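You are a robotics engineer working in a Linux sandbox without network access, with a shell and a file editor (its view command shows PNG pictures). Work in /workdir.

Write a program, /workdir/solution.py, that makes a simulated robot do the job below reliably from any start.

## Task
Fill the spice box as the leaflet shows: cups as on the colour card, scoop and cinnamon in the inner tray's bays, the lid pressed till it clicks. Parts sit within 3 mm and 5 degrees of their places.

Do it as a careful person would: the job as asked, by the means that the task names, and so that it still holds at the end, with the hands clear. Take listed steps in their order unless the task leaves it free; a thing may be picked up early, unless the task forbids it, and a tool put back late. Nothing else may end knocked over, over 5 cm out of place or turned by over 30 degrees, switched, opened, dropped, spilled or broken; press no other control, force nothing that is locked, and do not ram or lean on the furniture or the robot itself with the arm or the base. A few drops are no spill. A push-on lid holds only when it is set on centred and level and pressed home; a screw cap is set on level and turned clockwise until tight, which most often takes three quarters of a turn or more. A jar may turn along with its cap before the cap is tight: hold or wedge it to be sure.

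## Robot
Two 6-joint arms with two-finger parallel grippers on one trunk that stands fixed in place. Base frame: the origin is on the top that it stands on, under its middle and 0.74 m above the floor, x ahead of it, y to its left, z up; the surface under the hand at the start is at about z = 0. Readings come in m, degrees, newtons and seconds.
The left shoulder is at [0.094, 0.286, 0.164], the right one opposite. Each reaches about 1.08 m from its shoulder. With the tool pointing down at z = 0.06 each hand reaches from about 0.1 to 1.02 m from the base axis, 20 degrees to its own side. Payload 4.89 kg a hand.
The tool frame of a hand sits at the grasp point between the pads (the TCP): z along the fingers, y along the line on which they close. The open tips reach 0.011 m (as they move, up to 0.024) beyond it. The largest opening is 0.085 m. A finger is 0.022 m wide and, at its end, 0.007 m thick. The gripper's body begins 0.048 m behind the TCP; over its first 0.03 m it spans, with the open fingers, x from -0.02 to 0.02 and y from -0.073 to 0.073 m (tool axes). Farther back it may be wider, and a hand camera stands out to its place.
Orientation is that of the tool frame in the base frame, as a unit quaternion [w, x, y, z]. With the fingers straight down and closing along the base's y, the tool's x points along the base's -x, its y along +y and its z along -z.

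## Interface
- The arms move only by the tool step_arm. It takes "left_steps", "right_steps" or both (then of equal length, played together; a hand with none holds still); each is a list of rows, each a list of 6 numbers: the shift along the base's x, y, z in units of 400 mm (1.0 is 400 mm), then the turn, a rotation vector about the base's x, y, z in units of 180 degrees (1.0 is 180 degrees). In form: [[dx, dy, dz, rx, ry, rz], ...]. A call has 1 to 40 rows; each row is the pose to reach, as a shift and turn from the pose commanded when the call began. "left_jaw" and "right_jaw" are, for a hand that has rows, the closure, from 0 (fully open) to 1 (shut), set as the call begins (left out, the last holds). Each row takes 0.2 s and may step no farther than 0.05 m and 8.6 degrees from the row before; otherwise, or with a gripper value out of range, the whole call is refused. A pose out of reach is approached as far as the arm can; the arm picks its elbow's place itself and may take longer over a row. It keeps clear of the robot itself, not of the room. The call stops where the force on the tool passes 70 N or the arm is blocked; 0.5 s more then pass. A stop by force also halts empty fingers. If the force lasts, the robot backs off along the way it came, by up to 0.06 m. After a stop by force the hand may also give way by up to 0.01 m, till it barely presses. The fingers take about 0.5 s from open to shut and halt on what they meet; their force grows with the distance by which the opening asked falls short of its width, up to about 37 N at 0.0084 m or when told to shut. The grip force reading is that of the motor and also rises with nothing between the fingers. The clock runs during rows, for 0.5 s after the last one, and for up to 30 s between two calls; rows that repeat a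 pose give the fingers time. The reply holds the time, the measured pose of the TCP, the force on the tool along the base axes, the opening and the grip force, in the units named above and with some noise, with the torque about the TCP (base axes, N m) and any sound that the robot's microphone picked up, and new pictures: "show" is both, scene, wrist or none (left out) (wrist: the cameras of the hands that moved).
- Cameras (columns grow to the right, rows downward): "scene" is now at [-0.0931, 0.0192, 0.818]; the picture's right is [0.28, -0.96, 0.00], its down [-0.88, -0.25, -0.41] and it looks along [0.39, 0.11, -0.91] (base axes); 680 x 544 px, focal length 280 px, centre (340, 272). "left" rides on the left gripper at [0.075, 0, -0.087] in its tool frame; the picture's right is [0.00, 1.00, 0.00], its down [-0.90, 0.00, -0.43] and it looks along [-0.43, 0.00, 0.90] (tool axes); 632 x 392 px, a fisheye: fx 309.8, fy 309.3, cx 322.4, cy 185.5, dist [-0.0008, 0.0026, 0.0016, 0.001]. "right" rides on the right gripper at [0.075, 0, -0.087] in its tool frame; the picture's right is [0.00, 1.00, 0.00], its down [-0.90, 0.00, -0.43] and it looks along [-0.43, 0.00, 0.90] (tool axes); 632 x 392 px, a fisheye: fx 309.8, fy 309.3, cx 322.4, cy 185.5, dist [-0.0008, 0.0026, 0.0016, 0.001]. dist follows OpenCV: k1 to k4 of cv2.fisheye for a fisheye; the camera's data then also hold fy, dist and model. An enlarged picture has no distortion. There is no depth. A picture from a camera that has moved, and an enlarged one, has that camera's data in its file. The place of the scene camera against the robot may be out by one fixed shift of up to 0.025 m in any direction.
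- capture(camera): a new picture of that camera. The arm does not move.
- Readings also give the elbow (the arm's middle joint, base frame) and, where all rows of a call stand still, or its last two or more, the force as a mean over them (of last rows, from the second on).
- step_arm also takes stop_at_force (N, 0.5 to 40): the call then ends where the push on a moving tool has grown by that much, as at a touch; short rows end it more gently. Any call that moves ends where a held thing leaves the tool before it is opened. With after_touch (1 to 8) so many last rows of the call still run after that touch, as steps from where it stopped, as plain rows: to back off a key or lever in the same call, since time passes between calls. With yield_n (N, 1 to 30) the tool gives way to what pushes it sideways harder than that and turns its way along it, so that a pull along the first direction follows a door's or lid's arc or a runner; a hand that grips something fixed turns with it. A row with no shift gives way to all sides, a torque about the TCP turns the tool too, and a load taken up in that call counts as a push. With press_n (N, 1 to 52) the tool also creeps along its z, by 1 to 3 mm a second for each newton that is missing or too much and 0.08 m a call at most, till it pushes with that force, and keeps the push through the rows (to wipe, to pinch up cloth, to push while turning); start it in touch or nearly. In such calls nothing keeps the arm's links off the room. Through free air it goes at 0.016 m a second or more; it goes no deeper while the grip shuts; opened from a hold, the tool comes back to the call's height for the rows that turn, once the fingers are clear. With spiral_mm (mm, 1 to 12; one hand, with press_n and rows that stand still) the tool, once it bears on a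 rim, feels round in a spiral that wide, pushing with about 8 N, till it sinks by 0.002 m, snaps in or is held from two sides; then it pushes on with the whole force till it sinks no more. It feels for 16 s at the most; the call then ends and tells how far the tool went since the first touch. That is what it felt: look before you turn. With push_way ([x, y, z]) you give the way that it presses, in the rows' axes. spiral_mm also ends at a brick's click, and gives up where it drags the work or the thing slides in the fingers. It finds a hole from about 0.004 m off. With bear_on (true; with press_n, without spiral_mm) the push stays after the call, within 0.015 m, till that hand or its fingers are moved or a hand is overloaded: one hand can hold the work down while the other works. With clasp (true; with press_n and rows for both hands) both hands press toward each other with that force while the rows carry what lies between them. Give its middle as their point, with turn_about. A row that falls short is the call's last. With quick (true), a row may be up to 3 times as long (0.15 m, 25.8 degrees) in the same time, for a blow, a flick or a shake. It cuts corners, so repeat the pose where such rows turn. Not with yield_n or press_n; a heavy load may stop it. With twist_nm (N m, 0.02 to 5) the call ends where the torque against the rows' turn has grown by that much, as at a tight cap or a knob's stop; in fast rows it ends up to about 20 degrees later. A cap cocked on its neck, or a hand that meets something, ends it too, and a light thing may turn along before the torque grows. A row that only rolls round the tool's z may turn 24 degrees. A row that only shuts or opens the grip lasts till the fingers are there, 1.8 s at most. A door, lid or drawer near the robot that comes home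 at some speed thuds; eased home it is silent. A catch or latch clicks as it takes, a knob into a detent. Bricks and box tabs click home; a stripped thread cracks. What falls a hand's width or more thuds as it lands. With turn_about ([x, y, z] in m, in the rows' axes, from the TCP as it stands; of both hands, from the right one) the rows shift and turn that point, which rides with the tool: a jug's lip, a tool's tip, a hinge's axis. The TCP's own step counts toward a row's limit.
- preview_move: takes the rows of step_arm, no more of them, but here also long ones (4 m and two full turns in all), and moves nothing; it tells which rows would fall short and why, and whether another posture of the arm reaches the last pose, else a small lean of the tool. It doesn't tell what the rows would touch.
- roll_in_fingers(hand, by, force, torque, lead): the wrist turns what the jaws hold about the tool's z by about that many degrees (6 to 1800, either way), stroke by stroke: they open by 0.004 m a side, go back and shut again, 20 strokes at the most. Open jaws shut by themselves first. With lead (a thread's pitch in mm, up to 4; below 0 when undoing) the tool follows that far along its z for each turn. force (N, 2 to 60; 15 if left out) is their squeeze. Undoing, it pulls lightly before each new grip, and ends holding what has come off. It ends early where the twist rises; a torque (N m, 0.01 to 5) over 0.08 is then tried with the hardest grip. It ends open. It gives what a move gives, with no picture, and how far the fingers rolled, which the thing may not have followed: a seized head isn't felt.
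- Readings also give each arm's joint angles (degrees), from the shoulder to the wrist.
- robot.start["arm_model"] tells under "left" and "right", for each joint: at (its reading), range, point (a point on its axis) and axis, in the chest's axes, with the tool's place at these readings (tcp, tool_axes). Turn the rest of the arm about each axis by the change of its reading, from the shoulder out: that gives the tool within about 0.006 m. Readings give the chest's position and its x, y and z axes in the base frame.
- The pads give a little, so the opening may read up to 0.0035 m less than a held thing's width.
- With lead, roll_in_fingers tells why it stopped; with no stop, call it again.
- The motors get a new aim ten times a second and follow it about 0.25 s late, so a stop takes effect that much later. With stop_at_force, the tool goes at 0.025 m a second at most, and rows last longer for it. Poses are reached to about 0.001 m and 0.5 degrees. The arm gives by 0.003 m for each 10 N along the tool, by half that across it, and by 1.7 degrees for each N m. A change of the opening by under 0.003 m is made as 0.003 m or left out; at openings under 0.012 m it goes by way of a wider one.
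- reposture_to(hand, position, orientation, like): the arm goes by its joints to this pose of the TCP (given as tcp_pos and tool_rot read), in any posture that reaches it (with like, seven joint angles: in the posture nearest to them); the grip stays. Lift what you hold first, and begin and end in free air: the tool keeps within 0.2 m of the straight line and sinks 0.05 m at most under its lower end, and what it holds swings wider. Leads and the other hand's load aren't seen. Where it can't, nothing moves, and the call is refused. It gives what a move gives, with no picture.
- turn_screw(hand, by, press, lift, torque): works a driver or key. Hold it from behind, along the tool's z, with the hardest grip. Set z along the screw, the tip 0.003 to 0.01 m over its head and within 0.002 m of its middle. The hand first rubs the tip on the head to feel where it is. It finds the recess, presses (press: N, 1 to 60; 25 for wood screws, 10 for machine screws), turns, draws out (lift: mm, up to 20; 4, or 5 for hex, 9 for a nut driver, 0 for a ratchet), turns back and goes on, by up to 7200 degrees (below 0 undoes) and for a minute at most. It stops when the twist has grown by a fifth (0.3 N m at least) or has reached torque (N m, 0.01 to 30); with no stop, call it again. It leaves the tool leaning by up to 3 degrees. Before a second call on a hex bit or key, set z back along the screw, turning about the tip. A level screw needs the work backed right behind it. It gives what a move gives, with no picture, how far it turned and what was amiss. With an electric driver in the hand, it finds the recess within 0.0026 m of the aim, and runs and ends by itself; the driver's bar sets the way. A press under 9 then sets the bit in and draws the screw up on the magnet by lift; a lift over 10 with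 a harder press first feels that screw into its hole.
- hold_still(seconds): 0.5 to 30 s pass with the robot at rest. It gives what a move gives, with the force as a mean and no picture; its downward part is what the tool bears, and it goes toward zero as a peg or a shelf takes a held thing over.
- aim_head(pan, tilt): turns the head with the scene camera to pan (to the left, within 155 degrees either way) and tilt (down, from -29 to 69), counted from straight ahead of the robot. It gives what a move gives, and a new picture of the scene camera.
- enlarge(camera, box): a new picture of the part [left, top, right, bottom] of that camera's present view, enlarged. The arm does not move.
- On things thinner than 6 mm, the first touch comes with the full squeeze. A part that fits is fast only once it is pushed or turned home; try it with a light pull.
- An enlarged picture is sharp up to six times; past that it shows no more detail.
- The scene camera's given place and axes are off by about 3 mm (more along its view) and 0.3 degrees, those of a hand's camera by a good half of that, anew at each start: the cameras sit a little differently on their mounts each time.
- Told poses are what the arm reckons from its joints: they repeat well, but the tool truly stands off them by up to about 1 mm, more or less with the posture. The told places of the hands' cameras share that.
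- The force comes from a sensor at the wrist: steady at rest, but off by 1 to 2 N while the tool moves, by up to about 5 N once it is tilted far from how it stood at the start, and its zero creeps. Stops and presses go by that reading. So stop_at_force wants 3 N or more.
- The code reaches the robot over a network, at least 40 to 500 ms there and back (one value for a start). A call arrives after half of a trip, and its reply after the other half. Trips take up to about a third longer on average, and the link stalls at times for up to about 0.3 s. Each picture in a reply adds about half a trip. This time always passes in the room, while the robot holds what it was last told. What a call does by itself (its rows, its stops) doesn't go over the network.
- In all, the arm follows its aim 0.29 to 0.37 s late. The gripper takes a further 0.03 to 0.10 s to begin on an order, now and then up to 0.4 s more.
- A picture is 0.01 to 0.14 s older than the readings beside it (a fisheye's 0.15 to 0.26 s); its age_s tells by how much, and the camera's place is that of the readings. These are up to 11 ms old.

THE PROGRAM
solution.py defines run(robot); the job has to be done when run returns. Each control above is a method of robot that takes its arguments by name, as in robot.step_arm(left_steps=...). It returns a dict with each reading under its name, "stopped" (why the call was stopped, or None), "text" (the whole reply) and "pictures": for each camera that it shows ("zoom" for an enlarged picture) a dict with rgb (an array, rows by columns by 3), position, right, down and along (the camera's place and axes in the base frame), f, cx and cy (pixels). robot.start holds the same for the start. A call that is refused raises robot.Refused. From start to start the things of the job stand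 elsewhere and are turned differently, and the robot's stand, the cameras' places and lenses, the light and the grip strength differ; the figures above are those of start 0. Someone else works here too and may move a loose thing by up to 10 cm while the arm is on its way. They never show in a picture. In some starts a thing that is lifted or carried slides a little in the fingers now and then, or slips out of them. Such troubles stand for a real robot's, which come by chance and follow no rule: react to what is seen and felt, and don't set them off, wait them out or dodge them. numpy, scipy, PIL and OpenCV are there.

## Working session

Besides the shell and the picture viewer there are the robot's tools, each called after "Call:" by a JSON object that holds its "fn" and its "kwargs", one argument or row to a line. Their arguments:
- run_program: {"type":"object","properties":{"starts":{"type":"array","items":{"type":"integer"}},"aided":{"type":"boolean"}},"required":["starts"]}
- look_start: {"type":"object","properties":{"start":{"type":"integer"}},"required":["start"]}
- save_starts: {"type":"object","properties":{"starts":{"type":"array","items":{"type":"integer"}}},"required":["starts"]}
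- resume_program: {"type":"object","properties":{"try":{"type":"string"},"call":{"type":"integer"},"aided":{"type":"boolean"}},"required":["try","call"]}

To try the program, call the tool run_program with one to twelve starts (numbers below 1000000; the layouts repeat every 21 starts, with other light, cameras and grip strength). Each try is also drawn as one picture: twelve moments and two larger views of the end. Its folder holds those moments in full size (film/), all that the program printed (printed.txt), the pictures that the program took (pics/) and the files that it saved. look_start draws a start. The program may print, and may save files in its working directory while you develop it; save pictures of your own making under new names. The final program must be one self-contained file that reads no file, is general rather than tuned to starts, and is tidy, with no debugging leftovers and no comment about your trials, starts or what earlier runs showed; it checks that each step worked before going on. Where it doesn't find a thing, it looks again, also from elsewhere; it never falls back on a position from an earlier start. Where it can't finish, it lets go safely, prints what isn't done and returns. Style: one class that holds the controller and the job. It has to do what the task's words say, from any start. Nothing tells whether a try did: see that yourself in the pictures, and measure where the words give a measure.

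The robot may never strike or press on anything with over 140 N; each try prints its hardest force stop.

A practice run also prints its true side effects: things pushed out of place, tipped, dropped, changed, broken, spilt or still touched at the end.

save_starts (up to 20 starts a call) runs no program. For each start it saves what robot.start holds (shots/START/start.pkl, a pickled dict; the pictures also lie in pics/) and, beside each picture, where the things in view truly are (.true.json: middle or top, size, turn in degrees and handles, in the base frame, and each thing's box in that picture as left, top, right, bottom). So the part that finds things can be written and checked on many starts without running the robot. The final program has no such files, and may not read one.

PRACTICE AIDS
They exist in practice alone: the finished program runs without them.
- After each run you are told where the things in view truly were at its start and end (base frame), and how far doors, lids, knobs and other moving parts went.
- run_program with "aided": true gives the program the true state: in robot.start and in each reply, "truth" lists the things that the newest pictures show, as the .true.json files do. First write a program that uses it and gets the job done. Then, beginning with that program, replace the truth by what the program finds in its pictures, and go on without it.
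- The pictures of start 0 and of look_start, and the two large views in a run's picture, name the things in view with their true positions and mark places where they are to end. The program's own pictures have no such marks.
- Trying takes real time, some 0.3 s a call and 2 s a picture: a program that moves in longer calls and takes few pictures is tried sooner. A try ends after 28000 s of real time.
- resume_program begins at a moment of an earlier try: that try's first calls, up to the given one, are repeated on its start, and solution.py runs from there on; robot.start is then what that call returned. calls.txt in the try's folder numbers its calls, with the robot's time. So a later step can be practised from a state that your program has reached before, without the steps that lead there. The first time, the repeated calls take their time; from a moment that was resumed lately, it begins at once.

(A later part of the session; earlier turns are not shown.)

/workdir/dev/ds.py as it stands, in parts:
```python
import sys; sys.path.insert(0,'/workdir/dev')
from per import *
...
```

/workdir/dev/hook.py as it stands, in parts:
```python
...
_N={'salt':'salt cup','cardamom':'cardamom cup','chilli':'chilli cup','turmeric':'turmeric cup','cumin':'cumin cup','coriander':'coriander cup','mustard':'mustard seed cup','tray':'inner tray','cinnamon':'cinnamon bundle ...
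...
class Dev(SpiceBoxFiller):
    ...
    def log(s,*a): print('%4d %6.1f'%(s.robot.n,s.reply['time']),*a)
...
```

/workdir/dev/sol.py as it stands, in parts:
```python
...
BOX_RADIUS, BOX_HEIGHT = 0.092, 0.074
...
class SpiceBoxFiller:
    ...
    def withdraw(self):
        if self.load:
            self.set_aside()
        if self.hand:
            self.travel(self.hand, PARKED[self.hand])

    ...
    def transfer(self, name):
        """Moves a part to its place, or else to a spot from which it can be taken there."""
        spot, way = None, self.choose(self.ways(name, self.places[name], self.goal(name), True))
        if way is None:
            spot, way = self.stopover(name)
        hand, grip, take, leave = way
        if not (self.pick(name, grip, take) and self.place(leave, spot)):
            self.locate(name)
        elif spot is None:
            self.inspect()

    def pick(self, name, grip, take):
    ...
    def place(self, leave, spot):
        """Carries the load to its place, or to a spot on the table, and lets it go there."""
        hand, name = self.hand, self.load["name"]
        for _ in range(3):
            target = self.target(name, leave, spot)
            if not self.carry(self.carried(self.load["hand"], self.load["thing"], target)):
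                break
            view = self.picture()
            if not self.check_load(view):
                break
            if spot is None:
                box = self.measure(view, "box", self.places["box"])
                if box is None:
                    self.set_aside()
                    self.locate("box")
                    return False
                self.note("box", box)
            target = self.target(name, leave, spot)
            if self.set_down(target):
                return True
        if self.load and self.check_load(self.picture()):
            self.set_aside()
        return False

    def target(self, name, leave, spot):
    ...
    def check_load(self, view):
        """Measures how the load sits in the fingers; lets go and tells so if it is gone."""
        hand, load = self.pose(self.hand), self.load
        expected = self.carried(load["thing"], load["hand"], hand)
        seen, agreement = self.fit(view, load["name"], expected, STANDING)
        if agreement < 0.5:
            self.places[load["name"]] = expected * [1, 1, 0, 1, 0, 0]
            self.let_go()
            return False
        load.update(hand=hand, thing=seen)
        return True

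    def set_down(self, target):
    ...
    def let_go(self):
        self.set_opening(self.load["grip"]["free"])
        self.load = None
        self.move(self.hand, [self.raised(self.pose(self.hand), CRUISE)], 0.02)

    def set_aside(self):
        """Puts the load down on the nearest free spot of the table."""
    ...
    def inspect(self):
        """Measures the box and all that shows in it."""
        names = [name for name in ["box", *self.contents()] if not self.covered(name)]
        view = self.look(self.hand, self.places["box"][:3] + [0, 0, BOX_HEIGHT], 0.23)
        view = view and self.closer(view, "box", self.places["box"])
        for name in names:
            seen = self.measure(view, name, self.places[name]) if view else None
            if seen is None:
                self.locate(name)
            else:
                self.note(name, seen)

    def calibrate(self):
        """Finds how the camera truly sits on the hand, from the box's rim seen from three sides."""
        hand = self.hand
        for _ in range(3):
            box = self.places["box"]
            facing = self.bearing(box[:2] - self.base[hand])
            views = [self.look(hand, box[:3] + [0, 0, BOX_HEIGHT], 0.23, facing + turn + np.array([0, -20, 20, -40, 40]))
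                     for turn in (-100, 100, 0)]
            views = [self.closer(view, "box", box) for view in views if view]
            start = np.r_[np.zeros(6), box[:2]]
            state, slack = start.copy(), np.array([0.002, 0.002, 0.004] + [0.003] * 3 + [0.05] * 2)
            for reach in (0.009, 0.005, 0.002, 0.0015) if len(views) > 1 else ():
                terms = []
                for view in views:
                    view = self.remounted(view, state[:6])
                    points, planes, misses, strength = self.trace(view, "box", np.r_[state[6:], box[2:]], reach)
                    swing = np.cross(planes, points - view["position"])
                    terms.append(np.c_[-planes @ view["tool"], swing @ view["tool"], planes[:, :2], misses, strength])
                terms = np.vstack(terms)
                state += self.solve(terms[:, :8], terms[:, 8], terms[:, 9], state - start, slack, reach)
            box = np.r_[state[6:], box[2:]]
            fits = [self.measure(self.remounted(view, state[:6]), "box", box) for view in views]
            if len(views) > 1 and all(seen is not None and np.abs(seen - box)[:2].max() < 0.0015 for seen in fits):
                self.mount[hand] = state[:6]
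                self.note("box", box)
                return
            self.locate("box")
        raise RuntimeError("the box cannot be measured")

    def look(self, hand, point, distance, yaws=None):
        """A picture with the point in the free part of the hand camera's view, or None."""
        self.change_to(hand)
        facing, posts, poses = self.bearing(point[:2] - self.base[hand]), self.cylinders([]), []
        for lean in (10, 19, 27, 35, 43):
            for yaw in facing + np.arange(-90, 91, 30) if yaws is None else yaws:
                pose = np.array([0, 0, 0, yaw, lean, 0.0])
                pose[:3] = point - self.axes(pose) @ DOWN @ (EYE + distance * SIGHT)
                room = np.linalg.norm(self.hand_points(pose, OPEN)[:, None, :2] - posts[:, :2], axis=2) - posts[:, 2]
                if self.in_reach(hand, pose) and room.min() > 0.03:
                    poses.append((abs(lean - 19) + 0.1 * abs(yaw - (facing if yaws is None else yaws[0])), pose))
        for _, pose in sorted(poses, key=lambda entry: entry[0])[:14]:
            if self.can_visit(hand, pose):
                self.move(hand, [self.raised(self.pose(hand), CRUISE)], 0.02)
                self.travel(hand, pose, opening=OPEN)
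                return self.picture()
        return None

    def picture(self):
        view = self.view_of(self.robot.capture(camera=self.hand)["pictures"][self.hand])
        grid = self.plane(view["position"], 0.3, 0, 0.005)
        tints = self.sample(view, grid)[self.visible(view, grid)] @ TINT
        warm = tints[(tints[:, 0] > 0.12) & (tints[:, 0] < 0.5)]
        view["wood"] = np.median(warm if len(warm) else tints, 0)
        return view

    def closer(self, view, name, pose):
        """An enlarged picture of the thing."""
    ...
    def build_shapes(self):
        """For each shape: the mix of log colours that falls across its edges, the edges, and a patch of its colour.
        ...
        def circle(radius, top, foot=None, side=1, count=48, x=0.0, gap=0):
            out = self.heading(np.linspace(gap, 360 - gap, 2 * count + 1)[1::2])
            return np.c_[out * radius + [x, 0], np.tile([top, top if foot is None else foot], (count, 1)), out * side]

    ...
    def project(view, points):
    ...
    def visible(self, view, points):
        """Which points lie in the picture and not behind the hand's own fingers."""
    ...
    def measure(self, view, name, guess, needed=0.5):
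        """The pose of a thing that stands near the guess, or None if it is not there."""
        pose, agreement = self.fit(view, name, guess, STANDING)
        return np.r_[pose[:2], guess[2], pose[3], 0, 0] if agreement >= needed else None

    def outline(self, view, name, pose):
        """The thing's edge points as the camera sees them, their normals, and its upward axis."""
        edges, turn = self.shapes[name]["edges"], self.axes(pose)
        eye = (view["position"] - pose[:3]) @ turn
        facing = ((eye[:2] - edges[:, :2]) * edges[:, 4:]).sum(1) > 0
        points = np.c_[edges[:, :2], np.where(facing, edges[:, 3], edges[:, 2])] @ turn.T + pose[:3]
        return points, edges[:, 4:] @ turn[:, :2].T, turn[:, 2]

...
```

```bash
cd /workdir; cat dev/hook.py; cat dev/build.sh; sed -n 200,260p runs/016_start0/printed.txt; ls runs/016_start0
```

```text
# ---- dev harness (logging only)
import pickle, sys, traceback
_N={'salt':'salt cup','cardamom':'cardamom cup','chilli':'chilli cup','turmeric':'turmeric cup','cumin':'cumin cup','coriander':'coriander cup','mustard':'mustard seed cup','tray':'inner tray','cinnamon':'cinnamon bundle','scoop':'spice scoop','lid':'spice box lid','box':'spice box'}
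def _f(p): return '['+' '.join(['%.4f'%x for x in p[:3]]+['%.0f'%x for x in p[3:5]])+']'
class _Rob:
    def __init__(s,r,o): s._r=r; s._o=o; s.start=r.start; s.Refused=r.Refused; s.n=0
    def __getattr__(s,k):
        def call(**a):
            s.n+=1
            try: r=getattr(s._r,k)(**a)
            except s.Refused as e: s._o.log('REFUSED',k,str(e)[:200]); raise
            for t in r.get('truth') or []: s._o.true[t['name']]=t
            if k in('capture','enlarge'): s._o.lasttruth=r.get('truth')
            if k=='preview_move' and 'every row' not in r['text']: s._o.log('  preview',r['text'][:130].replace('\n',' '))
            if k=='step_arm':
                h='left' if 'left_steps' in a else 'right'
                if r['stopped']: s._o.log('  STOP',r['stopped'][:110],r[h+'_tcp_pos'],r[h+'_force'],r[h+'_gripper_width'])
                if r.get('heard'): s._o.log('  HEARD',r['heard'])
            return r
        return call
class Dev(SpiceBoxFiller):
    def __init__(s,robot):
        s.true={t['name']:t for t in robot.start.get('truth') or []}; s.data=[]; s.lasttruth=None
        super().__init__(_Rob(robot,s))
    def log(s,*a): print('%4d %6.1f'%(s.robot.n,s.reply['time']),*a)
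    def tpose(s,n):
        t=s.true.get(_N[n]); return None if t is None else np.array([*t['centre'][:2],t['foot_top_z'][0],t['yaw'],t['tilt'],0])
    def err(s,n,p):
        t=s.tpose(n)
        if t is None: return ''
        d=(p-t)[:3]*1e3
        return 'err(%.1f %.1f %.1f%s%s)'%(*d,' %.1fdeg'%s.wrap(p[3]-t[3],SYMMETRY[n]) if n in SYMMETRY else '',' TILT %d'%t[4] if t[4]>1 else '')
    def view_of(s,p):
        v=super().view_of(p); v['id']=len(s.data); fr=sys._getframe(2); fr=fr.f_back if fr.f_code.co_name=='look' else fr
        s.data.append(dict({k:x for k,x in v.items() if k not in('log','rgb')},png=cv2.imencode('.png',p['rgb'],[cv2.IMWRITE_PNG_COMPRESSION,1])[1],truth=s.lasttruth,tag=fr.f_code.co_name,hand=s.hand,n=s.robot.n,fits=[],load=s.load and dict(s.load),wood=None)); return v
    def fit(s,v,n,g,sl):
        p,q=super().fit(v,n,g,sl); fr=sys._getframe(1); fr=fr.f_back if fr.f_code.co_name=='measure' else fr; who=fr.f_code.co_name
        d=s.data[v['id']]; d['fits'].append((who,n,np.array(g),sl,p,q)); d['wood']=v['wood']
        if who!='calibrate' and not(who=='find' and v.get('model')=='fisheye') and not(who=='inspect' and q>.7 and np.abs(p-g)[:2].max()<.0004):
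            s.log('  fit #%d'%v['id'],who,n,_f(p),'q %.2f'%q,'d(%.1f %.1f %.1f %.1f %.1f %.1f)'%(*(p-g)[:3]*1e3,*(p-g)[3:]),s.err(n,p),'col %.1f'%s.colour_miss(v,n,p))
        return p,q
    def calibrate(s):
        super().calibrate(); m=s.mount[s.hand]; s.log('calib',s.hand,(m[:3]*1e3).round(1),np.degrees(m[3:]).round(2),s.err('box',s.places['box']))
    def pick(s,n,grip,take):
        s.log('PICK',n,s.hand,'w',grip['width'],_f(take)); ok=super().pick(n,grip,take); s.log('  picked',ok,'w',s.reply[s.hand+'_gripper_width'],'dz %.1f'%((s.pose(s.hand)[2]-take[2])*1e3)); return ok
    def place(s,leave,spot):
        s.log('  to',_f(leave),'spot' if spot is not None else ''); ok=super().place(leave,spot)
        if not ok: s.log('  PLACE FAILED')
        return ok
    def locate(s,n): s.log('LOCATE',n); super().locate(n)
    def set_aside(s): s.log('SET ASIDE'); super().set_aside()
    def let_go(s):
        n=s.load['name']; s.log('  let go',_f(s.pose(s.hand)),'F',s.reply[s.hand+'_force'],'w',s.reply[s.hand+'_gripper_width']); super().let_go()
    def inspect(s):
        super().inspect(); s.log('  inspect',' '.join('%s(%.1f %.1f%s)'%(n[:4],*(s.places[n]-s.goal(n))[:2]*1e3,' %.1fd'%s.wrap((s.places[n]-s.goal(n))[3],SYMMETRY[n]) if n in SYMMETRY else '') for n in s.contents() if not s.covered(n)))
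    def move(s,h,st,pace=.04,**o):
        ok=super().move(h,st,pace,**o)
        if not ok and not s.reply['stopped']: s.log('  SHORT',_f(st[-1]),_f(s.pose(h)))
        return ok
def run(robot):
    d=Dev(robot)
    try: d.run()
    except Exception: traceback.print_exc(file=sys.stdout)
    pickle.dump(d.data,open('data.pkl','wb')); print('END tries',{k:v for k,v in d.tries.items() if v!=1}); print('.'*1500)
cd /workdir; cat dev/sol.py dev/hook.py "$@" > solution.py; python -c "import ast;ast.parse(open('/workdir/solution.py').read())"
 365  525.2   fit #102 inspect box [0.2667 0.1126 -0.0003 -0 -0] q 1.00 d(-0.5 0.1 -0.3 0.0 -0.0 -0.0) err(-1.3 -1.4 -0.3) col 2.2
 365  525.2   fit #102 inspect mustard [0.3263 0.1136 0.0041 -0 -0] q 0.90 d(0.7 1.0 0.1 0.0 -0.0 0.0) err(-1.7 -1.4 0.1) col 0.6
 365  525.2   inspect salt(0.4 -0.1) card(-0.6 -0.7) chil(-0.4 -0.7) turm(0.3 -1.2) cumi(0.3 -1.0) cori(0.5 0.4) must(0.7 1.0)
 367  525.2 PICK tray left w 0.021 [0.1755 -0.1413 0.0353 -75 0]
 369  529.2   fit #103 pick tray [0.1730 -0.1429 0.0003 11 0] q 0.86 d(-2.5 -1.6 0.3 -0.2 0.0 -0.0) err(-2.0 -0.9 0.3 -0.3deg) col 1.2
 373  535.3   fit #104 pick tray [0.1709 -0.1435 0.0003 11 -0] q 0.85 d(-2.1 -0.5 0.3 -0.0 -0.0 -0.0) err(-2.1 -0.5 0.3 -0.3deg) col 1.6
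 373  535.3   picked True w 0.0209 dz 0.1
 373  535.3   to [0.2667 0.1126 0.0773 4 0] 
 376  540.6   fit #105 check_load tray [0.2655 0.1134 0.0902 90 -0] q 0.75 d(-0.8 0.4 0.4 -0.2 0.0 -0.0) err(-0.5 -1.6 0.2 -0.0deg) col 0.6
 376  540.6   fit #105 place box [0.2715 0.1127 0.0002 -0 0] q 0.59 d(4.9 0.1 0.2 -0.0 0.0 -0.0) err(3.5 -1.3 0.2) col 0.7
 378  542.1   STOP stopped in row 9 (left hand): the force on the tool changed by as much as was asked; the commanded pose now li [0.273, 0.1142, 0.0929] [0.1, 1.2, 0.6] 0.0209
 381  547.5   fit #106 check_load tray [0.2723 0.1142 0.0870 90 -0] q 0.54 d(1.4 0.9 -2.6 -0.3 0.0 -0.0) err(0.3 -0.8 14.0 -0.0deg TILT 11) col 2.2
 381  547.5   fit #106 place box [0.2738 0.1128 -0.0004 -0 0] q 0.57 d(2.3 0.1 -0.4 -0.0 0.0 0.0) err(4.8 -1.2 -0.4) col 3.5
 383  549.0   STOP stopped in row 9 (left hand): the force on the tool changed by as much as was asked; the commanded pose now li [0.273, 0.1141, 0.0929] [0.3, 0.3, 0.6] 0.0209
 386  554.2   fit #107 check_load tray [0.2740 0.1129 0.0886 90 -0] q 0.60 d(0.5 -0.2 -1.4 -0.1 0.0 -0.0) err(1.0 -1.1 12.6 -0.1deg TILT 11) col 2.8
 386  554.2   fit #107 place box [0.2739 0.1135 -0.0004 -0 -0] q 0.56 d(0.1 0.6 -0.4 0.0 -0.0 -0.0) err(4.9 -0.5 -0.4) col 3.1
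 388  555.8   STOP stopped in row 9 (left hand): the force on the tool changed by as much as was asked; the commanded pose now li [0.2728, 0.1148, 0.0927] [0.1, 0.0, 0.8] 0.0209
 389  558.3   fit #108 check_load tray [0.2742 0.1142 0.0526 91 -0] q 0.60 d(0.4 0.2 -1.1 0.1 0.0 -0.0) err(1.2 -0.8 11.6 -0.5deg TILT 11) col 3.0
 389  558.3 SET ASIDE
 395  570.6   let go [0.3585 0.3013 0.0399 5 -0] F [-0.2, 0.4, -0.5] w 0.0209
 397  574.5   PLACE FAILED
 397  574.5 LOCATE tray
 401  576.7   fit #110 find tray [0.3582 0.2998 -0.0008 90 0] q 1.00 d(0.4 0.1 -0.8 0.0 0.0 -0.0) err(-0.8 -1.2 -0.8 0.1deg) col 0.6
 403  576.7 PICK tray left w 0.021 [0.3582 0.2998 0.0353 -60 0]
 405  580.8   fit #111 pick tray [0.3572 0.3004 0.0001 90 0] q 0.90 d(-1.0 0.7 0.1 -0.0 0.0 0.0) err(-1.8 -0.6 0.1 0.1deg) col 0.6
 409  586.9   fit #112 pick tray [0.3553 0.2996 0.0005 90 0] q 0.87 d(-1.9 -0.8 0.5 0.0 0.0 0.0) err(-1.7 -0.4 0.5 0.1deg) col 0.9
 409  586.9   picked True w 0.0209 dz 0.3
 409  586.9   to [0.2739 0.1135 0.0773 -60 0] 
 412  591.8   fit #113 check_load tray [0.2740 0.1131 0.0909 90 -0] q 0.74 d(0.1 -0.5 0.6 -0.0 0.0 0.0) err(-2.0 -0.9 0.9 0.1deg) col 0.9
 412  591.8   fit #113 place box [0.2782 0.1083 0.0003 -0 0] q 0.37 d(4.4 -5.1 0.3 0.0 0.0 0.0) err(9.2 -5.7 0.3) col 1.0
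 412  591.8 SET ASIDE
 416  601.3   let go [0.3614 0.3015 0.0356 -60 -0] F [-0.4, 0.2, 1.3] w 0.0209
 418  605.2 LOCATE box
 422  607.6   fit #115 find box [0.2676 0.1127 0.0001 -0 0] q 1.00 d(0.5 0.5 0.1 -0.0 0.0 0.0) err(-1.4 -1.3 0.1) col 1.9
 422  607.6   PLACE FAILED
 422  607.6 LOCATE tray
 426  610.7   fit #117 find tray [0.3613 0.2992 -0.0005 90 0] q 1.00 d(0.2 -0.1 -0.5 0.0 0.0 -0.0) err(-0.7 -1.8 -0.5 0.2deg) col 0.7
 428  610.7 PICK tray left w 0.021 [0.3613 0.2992 0.0353 -60 0]
 430  614.9   fit #118 pick tray [0.3600 0.3005 0.0003 90 0] q 0.90 d(-1.3 1.3 0.3 -0.0 0.0 -0.0) err(-2.0 -0.5 0.3 0.1deg) col 0.7
 434  621.5   fit #119 pick tray [0.3581 0.2992 0.0008 90 0] q 0.84 d(-1.9 -1.2 0.8 0.0 0.0 0.0) err(-1.9 -0.8 0.8 0.1deg) col 1.0
 434  621.5   picked True w 0.0209 dz 0.3
 434  621.5   to [0.2676 0.1127 0.0773 -60 0] 
 437  626.5   fit #120 check_load tray [0.2678 0.1130 0.0898 90 0] q 0.78 d(-0.2 0.1 0.4 0.1 0.0 0.0) err(-2.2 -1.0 0.8 0.2deg) col 0.9
 437  626.5   fit #120 place box [0.2715 0.1082 0.0005 0 0] q 0.48 d(3.8 -4.6 0.5 0.0 0.0 0.0) err(2.5 -5.8 0.5) col 0.9
 437  626.5 SET ASIDE
 443  638.3   let go [0.3621 0.3014 0.0355 -60 -0] F [-0.1, 1.0, 1.7] w 0.0209
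 445  642.3 LOCATE box
 449  644.7   fit #122 find box [0.2675 0.1127 0.0002 0 -0] q 1.00 d(0.2 0.1 0.2 0.0 -0.0 0.0) err(-1.5 -1.3 0.2) col 1.6
 449  644.7   PLACE FAILED
 449  644.7 LOCATE tray
 453  647.7   fit #124 find tray [0.3609 0.2990 -0.0008 90 0] q 1.00 d(0.5 -0.1 -0.8 0.0 0.0 -0.0) err(-1.1 -2.0 -0.8 -0.1deg) col 0.7
 455  647.7 PICK tray left w 0.021 [0.3609 0.2990 0.0353 -60 0]
 457  652.0   fit #125 pick tray [0.3600 0.3000 0.0001 90 0] q 0.88 d(-1.0 1.0 0.1 -0.0 0.0 0.0) err(-2.0 -1.0 0.1 -0.1deg) col 0.7
 461  658.0   fit #126 pick tray [0.3589 0.2992 0.0004 90 0] q 0.84 d(-1.0 -0.8 0.4 0.1 0.0 0.0) err(-2.1 -0.8 0.4 -0.0deg) col 0.8
 461  658.0   picked True w 0.0209 dz 0.0
 461  658.0   to [0.2675 0.1127 0.0773 -60 0] 
 464  662.9   fit #127 check_load tray [0.2668 0.1130 0.0909 90 -0] q 0.79 d(-0.4 0.1 0.3 0.0 0.0 0.0) err(-2.2 -1.0 0.9 0.0deg) col 0.8
 464  662.9   fit #127 place box [0.2708 0.1085 0.0004 0 0] q 0.49 d(3.3 -4.1 0.4 0.0 0.0 0.0) err(1.8 -5.5 0.4) col 0.9
 464  662.9 SET ASIDE
 469  671.6   STOP stopped in row 6 (left hand): the force on the tool changed by as much as was asked; the commanded pose now li [0.3621, 0.3013, 0.0353] [-0.2, 0.5, -0.1] 0.0209
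 469  673.8   let go [0.3621 0.3013 0.0353 -60 -0] F [-0.2, 0.5, -0.1] w 0.0209
calls.txt
data.pkl
film
film.png
pics
printed.txt
solution.py
```

```bash
cd /workdir; cat > dev/show.py <<'E'
# usage: show.py run out cols id id ...   draws logged views with their fits
import sys,pickle,cv2,numpy as np
sys.path.insert(0,'/workdir/dev')
import sol
def blank():
    s=sol.SpiceBoxFiller.__new__(sol.SpiceBoxFiller); s.shapes=s.build_shapes(); s.load=None; s.places={}; return s
def load(run): return pickle.load(open('/workdir/runs/%s/data.pkl'%run,'rb'))
def view(d):
    v=dict(d); v['rgb']=cv2.imdecode(d['png'],1); v['log']=np.log(v['rgb'].astype(np.float32)+12); return v
def draw(s,v,fits,k=1.0):
    im=cv2.resize(v['rgb'][...,::-1].copy(),None,fx=k,fy=k,interpolation=cv2.INTER_CUBIC)
    for n,p in fits:
        pts=s.outline(v,n,p)[0]; vis=s.visible(v,pts)
        for (x,y),o in zip(s.project(v,pts)*k,vis):
            cv2.circle(im,(int(x*16-8),int(y*16-8)),14,(255,0,255) if o else (255,128,0),-1,cv2.LINE_AA,4)
    cv2.putText(im,'#%d %s'%(v['id'],v['tag']),(4,16),0,.55,(0,0,255),2); return im
def sheet(ims,cols,out):
    h=max(i.shape[0] for i in ims); w=max(i.shape[1] for i in ims)
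    S=np.zeros((h*-(-len(ims)//cols),w*cols,3),np.uint8)
    for j,i in enumerate(ims): S[j//cols*h:j//cols*h+i.shape[0],j%cols*w:j%cols*w+i.shape[1]]=i
    cv2.imwrite(out,S)
if __name__=='__main__':
    s=blank(); D=load(sys.argv[1]); ims=[]
    for i in sys.argv[4:]:
        v=view(D[int(i.rstrip('r'))]); ims.append(draw(s,v,[] if i[-1]=='r' else [(f[1],f[4]) for f in v['fits']][-9:],min(1,632/v['rgb'].shape[1])))
    sheet(ims,int(sys.argv[3]),sys.argv[2])
E
python dev/show.py 016_start0 pics/a.png 2 105 106 44 102
```

```text
(no output)
```

View /workdir/pics/a.png

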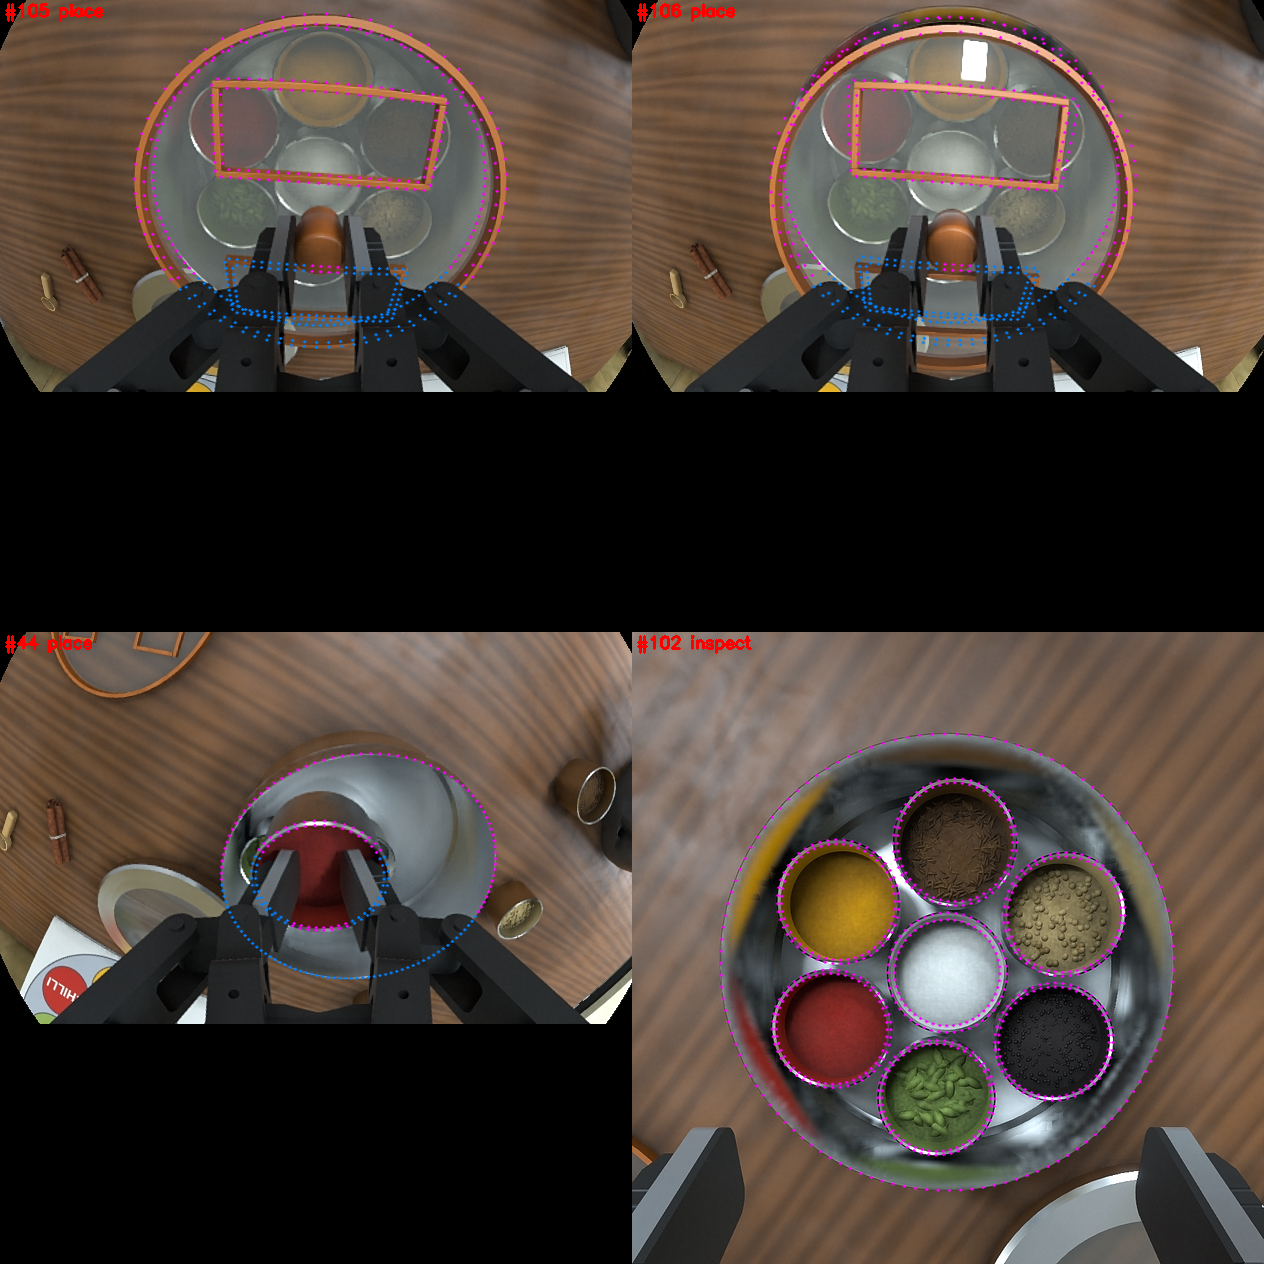

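```bash
cd /workdir; python - <<'E'
s=open('dev/sol.py').read()
def rep(a,b):
    global s
    assert s.count(a)==1,(s.count(a),a); s=s.replace(a,b)
rep('''            views = [self.look(hand, box[:3] + [0, 0, BOX_HEIGHT], 0.23, facing + turn + np.array([0, -20, 20, -40, 40]))
                     for turn in (-100, 100, 0)]
            views = [self.closer(view, "box", box) for view in views if view]
''','''            views = [self.look_into_box(facing + turn + np.array([0, -20, 20, -40, 40])) for turn in (-100, 100, 0)]
            views = [view for view in views if view]
''')
rep('''        view = self.look(self.hand, self.places["box"][:3] + [0, 0, BOX_HEIGHT], 0.23)
        view = view and self.closer(view, "box", self.places["box"])
        for name in names:''','''        view = self.look_into_box()
        for name in names:''')
rep('''    def look(self, hand, point, distance, yaws=None):''','''    def look_into_box(self, yaws=None):
        view = self.look(self.hand, self.places["box"][:3] + [0, 0, BOX_HEIGHT], 0.23, yaws)
        return view and self.closer(view, "box", self.places["box"])

    def look(self, hand, point, distance, yaws=None):''')
rep('''            if spot is None:
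                box = self.measure(view, "box", self.places["box"])''','''            if spot is None and name not in ("tray", "lid"):
                box = self.measure(view, "box", self.places["box"])''')
rep('''        if self.load and self.check_load(self.picture()):
            self.set_aside()
        return False
''','''        self.set_aside()
        return False
''')
rep('''        """Measures how the load sits in the fingers; lets go and tells so if it is gone."""''','''        """Measures how the load sits in the fingers; tells whether it is still there."""''')
rep('''        if agreement < 0.5:
            self.places[load["name"]] = expected * [1, 1, 0, 1, 0, 0]
            self.let_go()
            return False
        load.update(hand=hand, thing=seen)
        return True
''','''        if agreement >= 0.5:
            load.update(hand=hand, thing=seen)
        return agreement >= 0.5
''')
open('dev/sol.py','w').write(s)
h=open('dev/hook.py').read()
h=h.replace("""            for t in r.get('truth') or []: s._o.true[t['name']]=t
""","""            for t in r.get('truth') or []:
                o=s._o.true.get(t['name']); mine=s._o.held==t['name']
                if o and not mine and (np.abs(np.subtract(o['centre'],t['centre'])).max()>.0045 or abs(o['tilt']-t['tilt'])>4): s._o.log('  JUMP',t['name'],o['centre'],o['yaw'],'->',t['centre'],t['yaw'],'tilt',t['tilt'])
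                s._o.true[t['name']]=t
                if mine and not s._o.load: s._o.held=None
""").replace("s.data=[];","s.held=None; s.data=[];").replace("ok=super().pick(n,grip,take);","ok=super().pick(n,grip,take); s.held=_N[n] if ok else None;")
h=h.replace("fr=sys._getframe(2); fr=fr.f_back if fr.f_code.co_name=='look' else fr\n","fr=sys._getframe(2)\n        while fr.f_code.co_name in('look','look_into_box','<listcomp>'): fr=fr.f_back\n")
h=h.replace("fr=fr.f_back if fr.f_code.co_name=='measure' else fr; who","fr=fr.f_back if fr.f_code.co_name=='measure' else fr; fr=fr.f_back if fr.f_code.co_name=='<listcomp>' else fr; who")
h=h.replace("r['stopped'][:110]","r['stopped'][:75]")
open('dev/hook.py','w').write(h)
E
sh dev/build.sh
```

```text
(no output)
```

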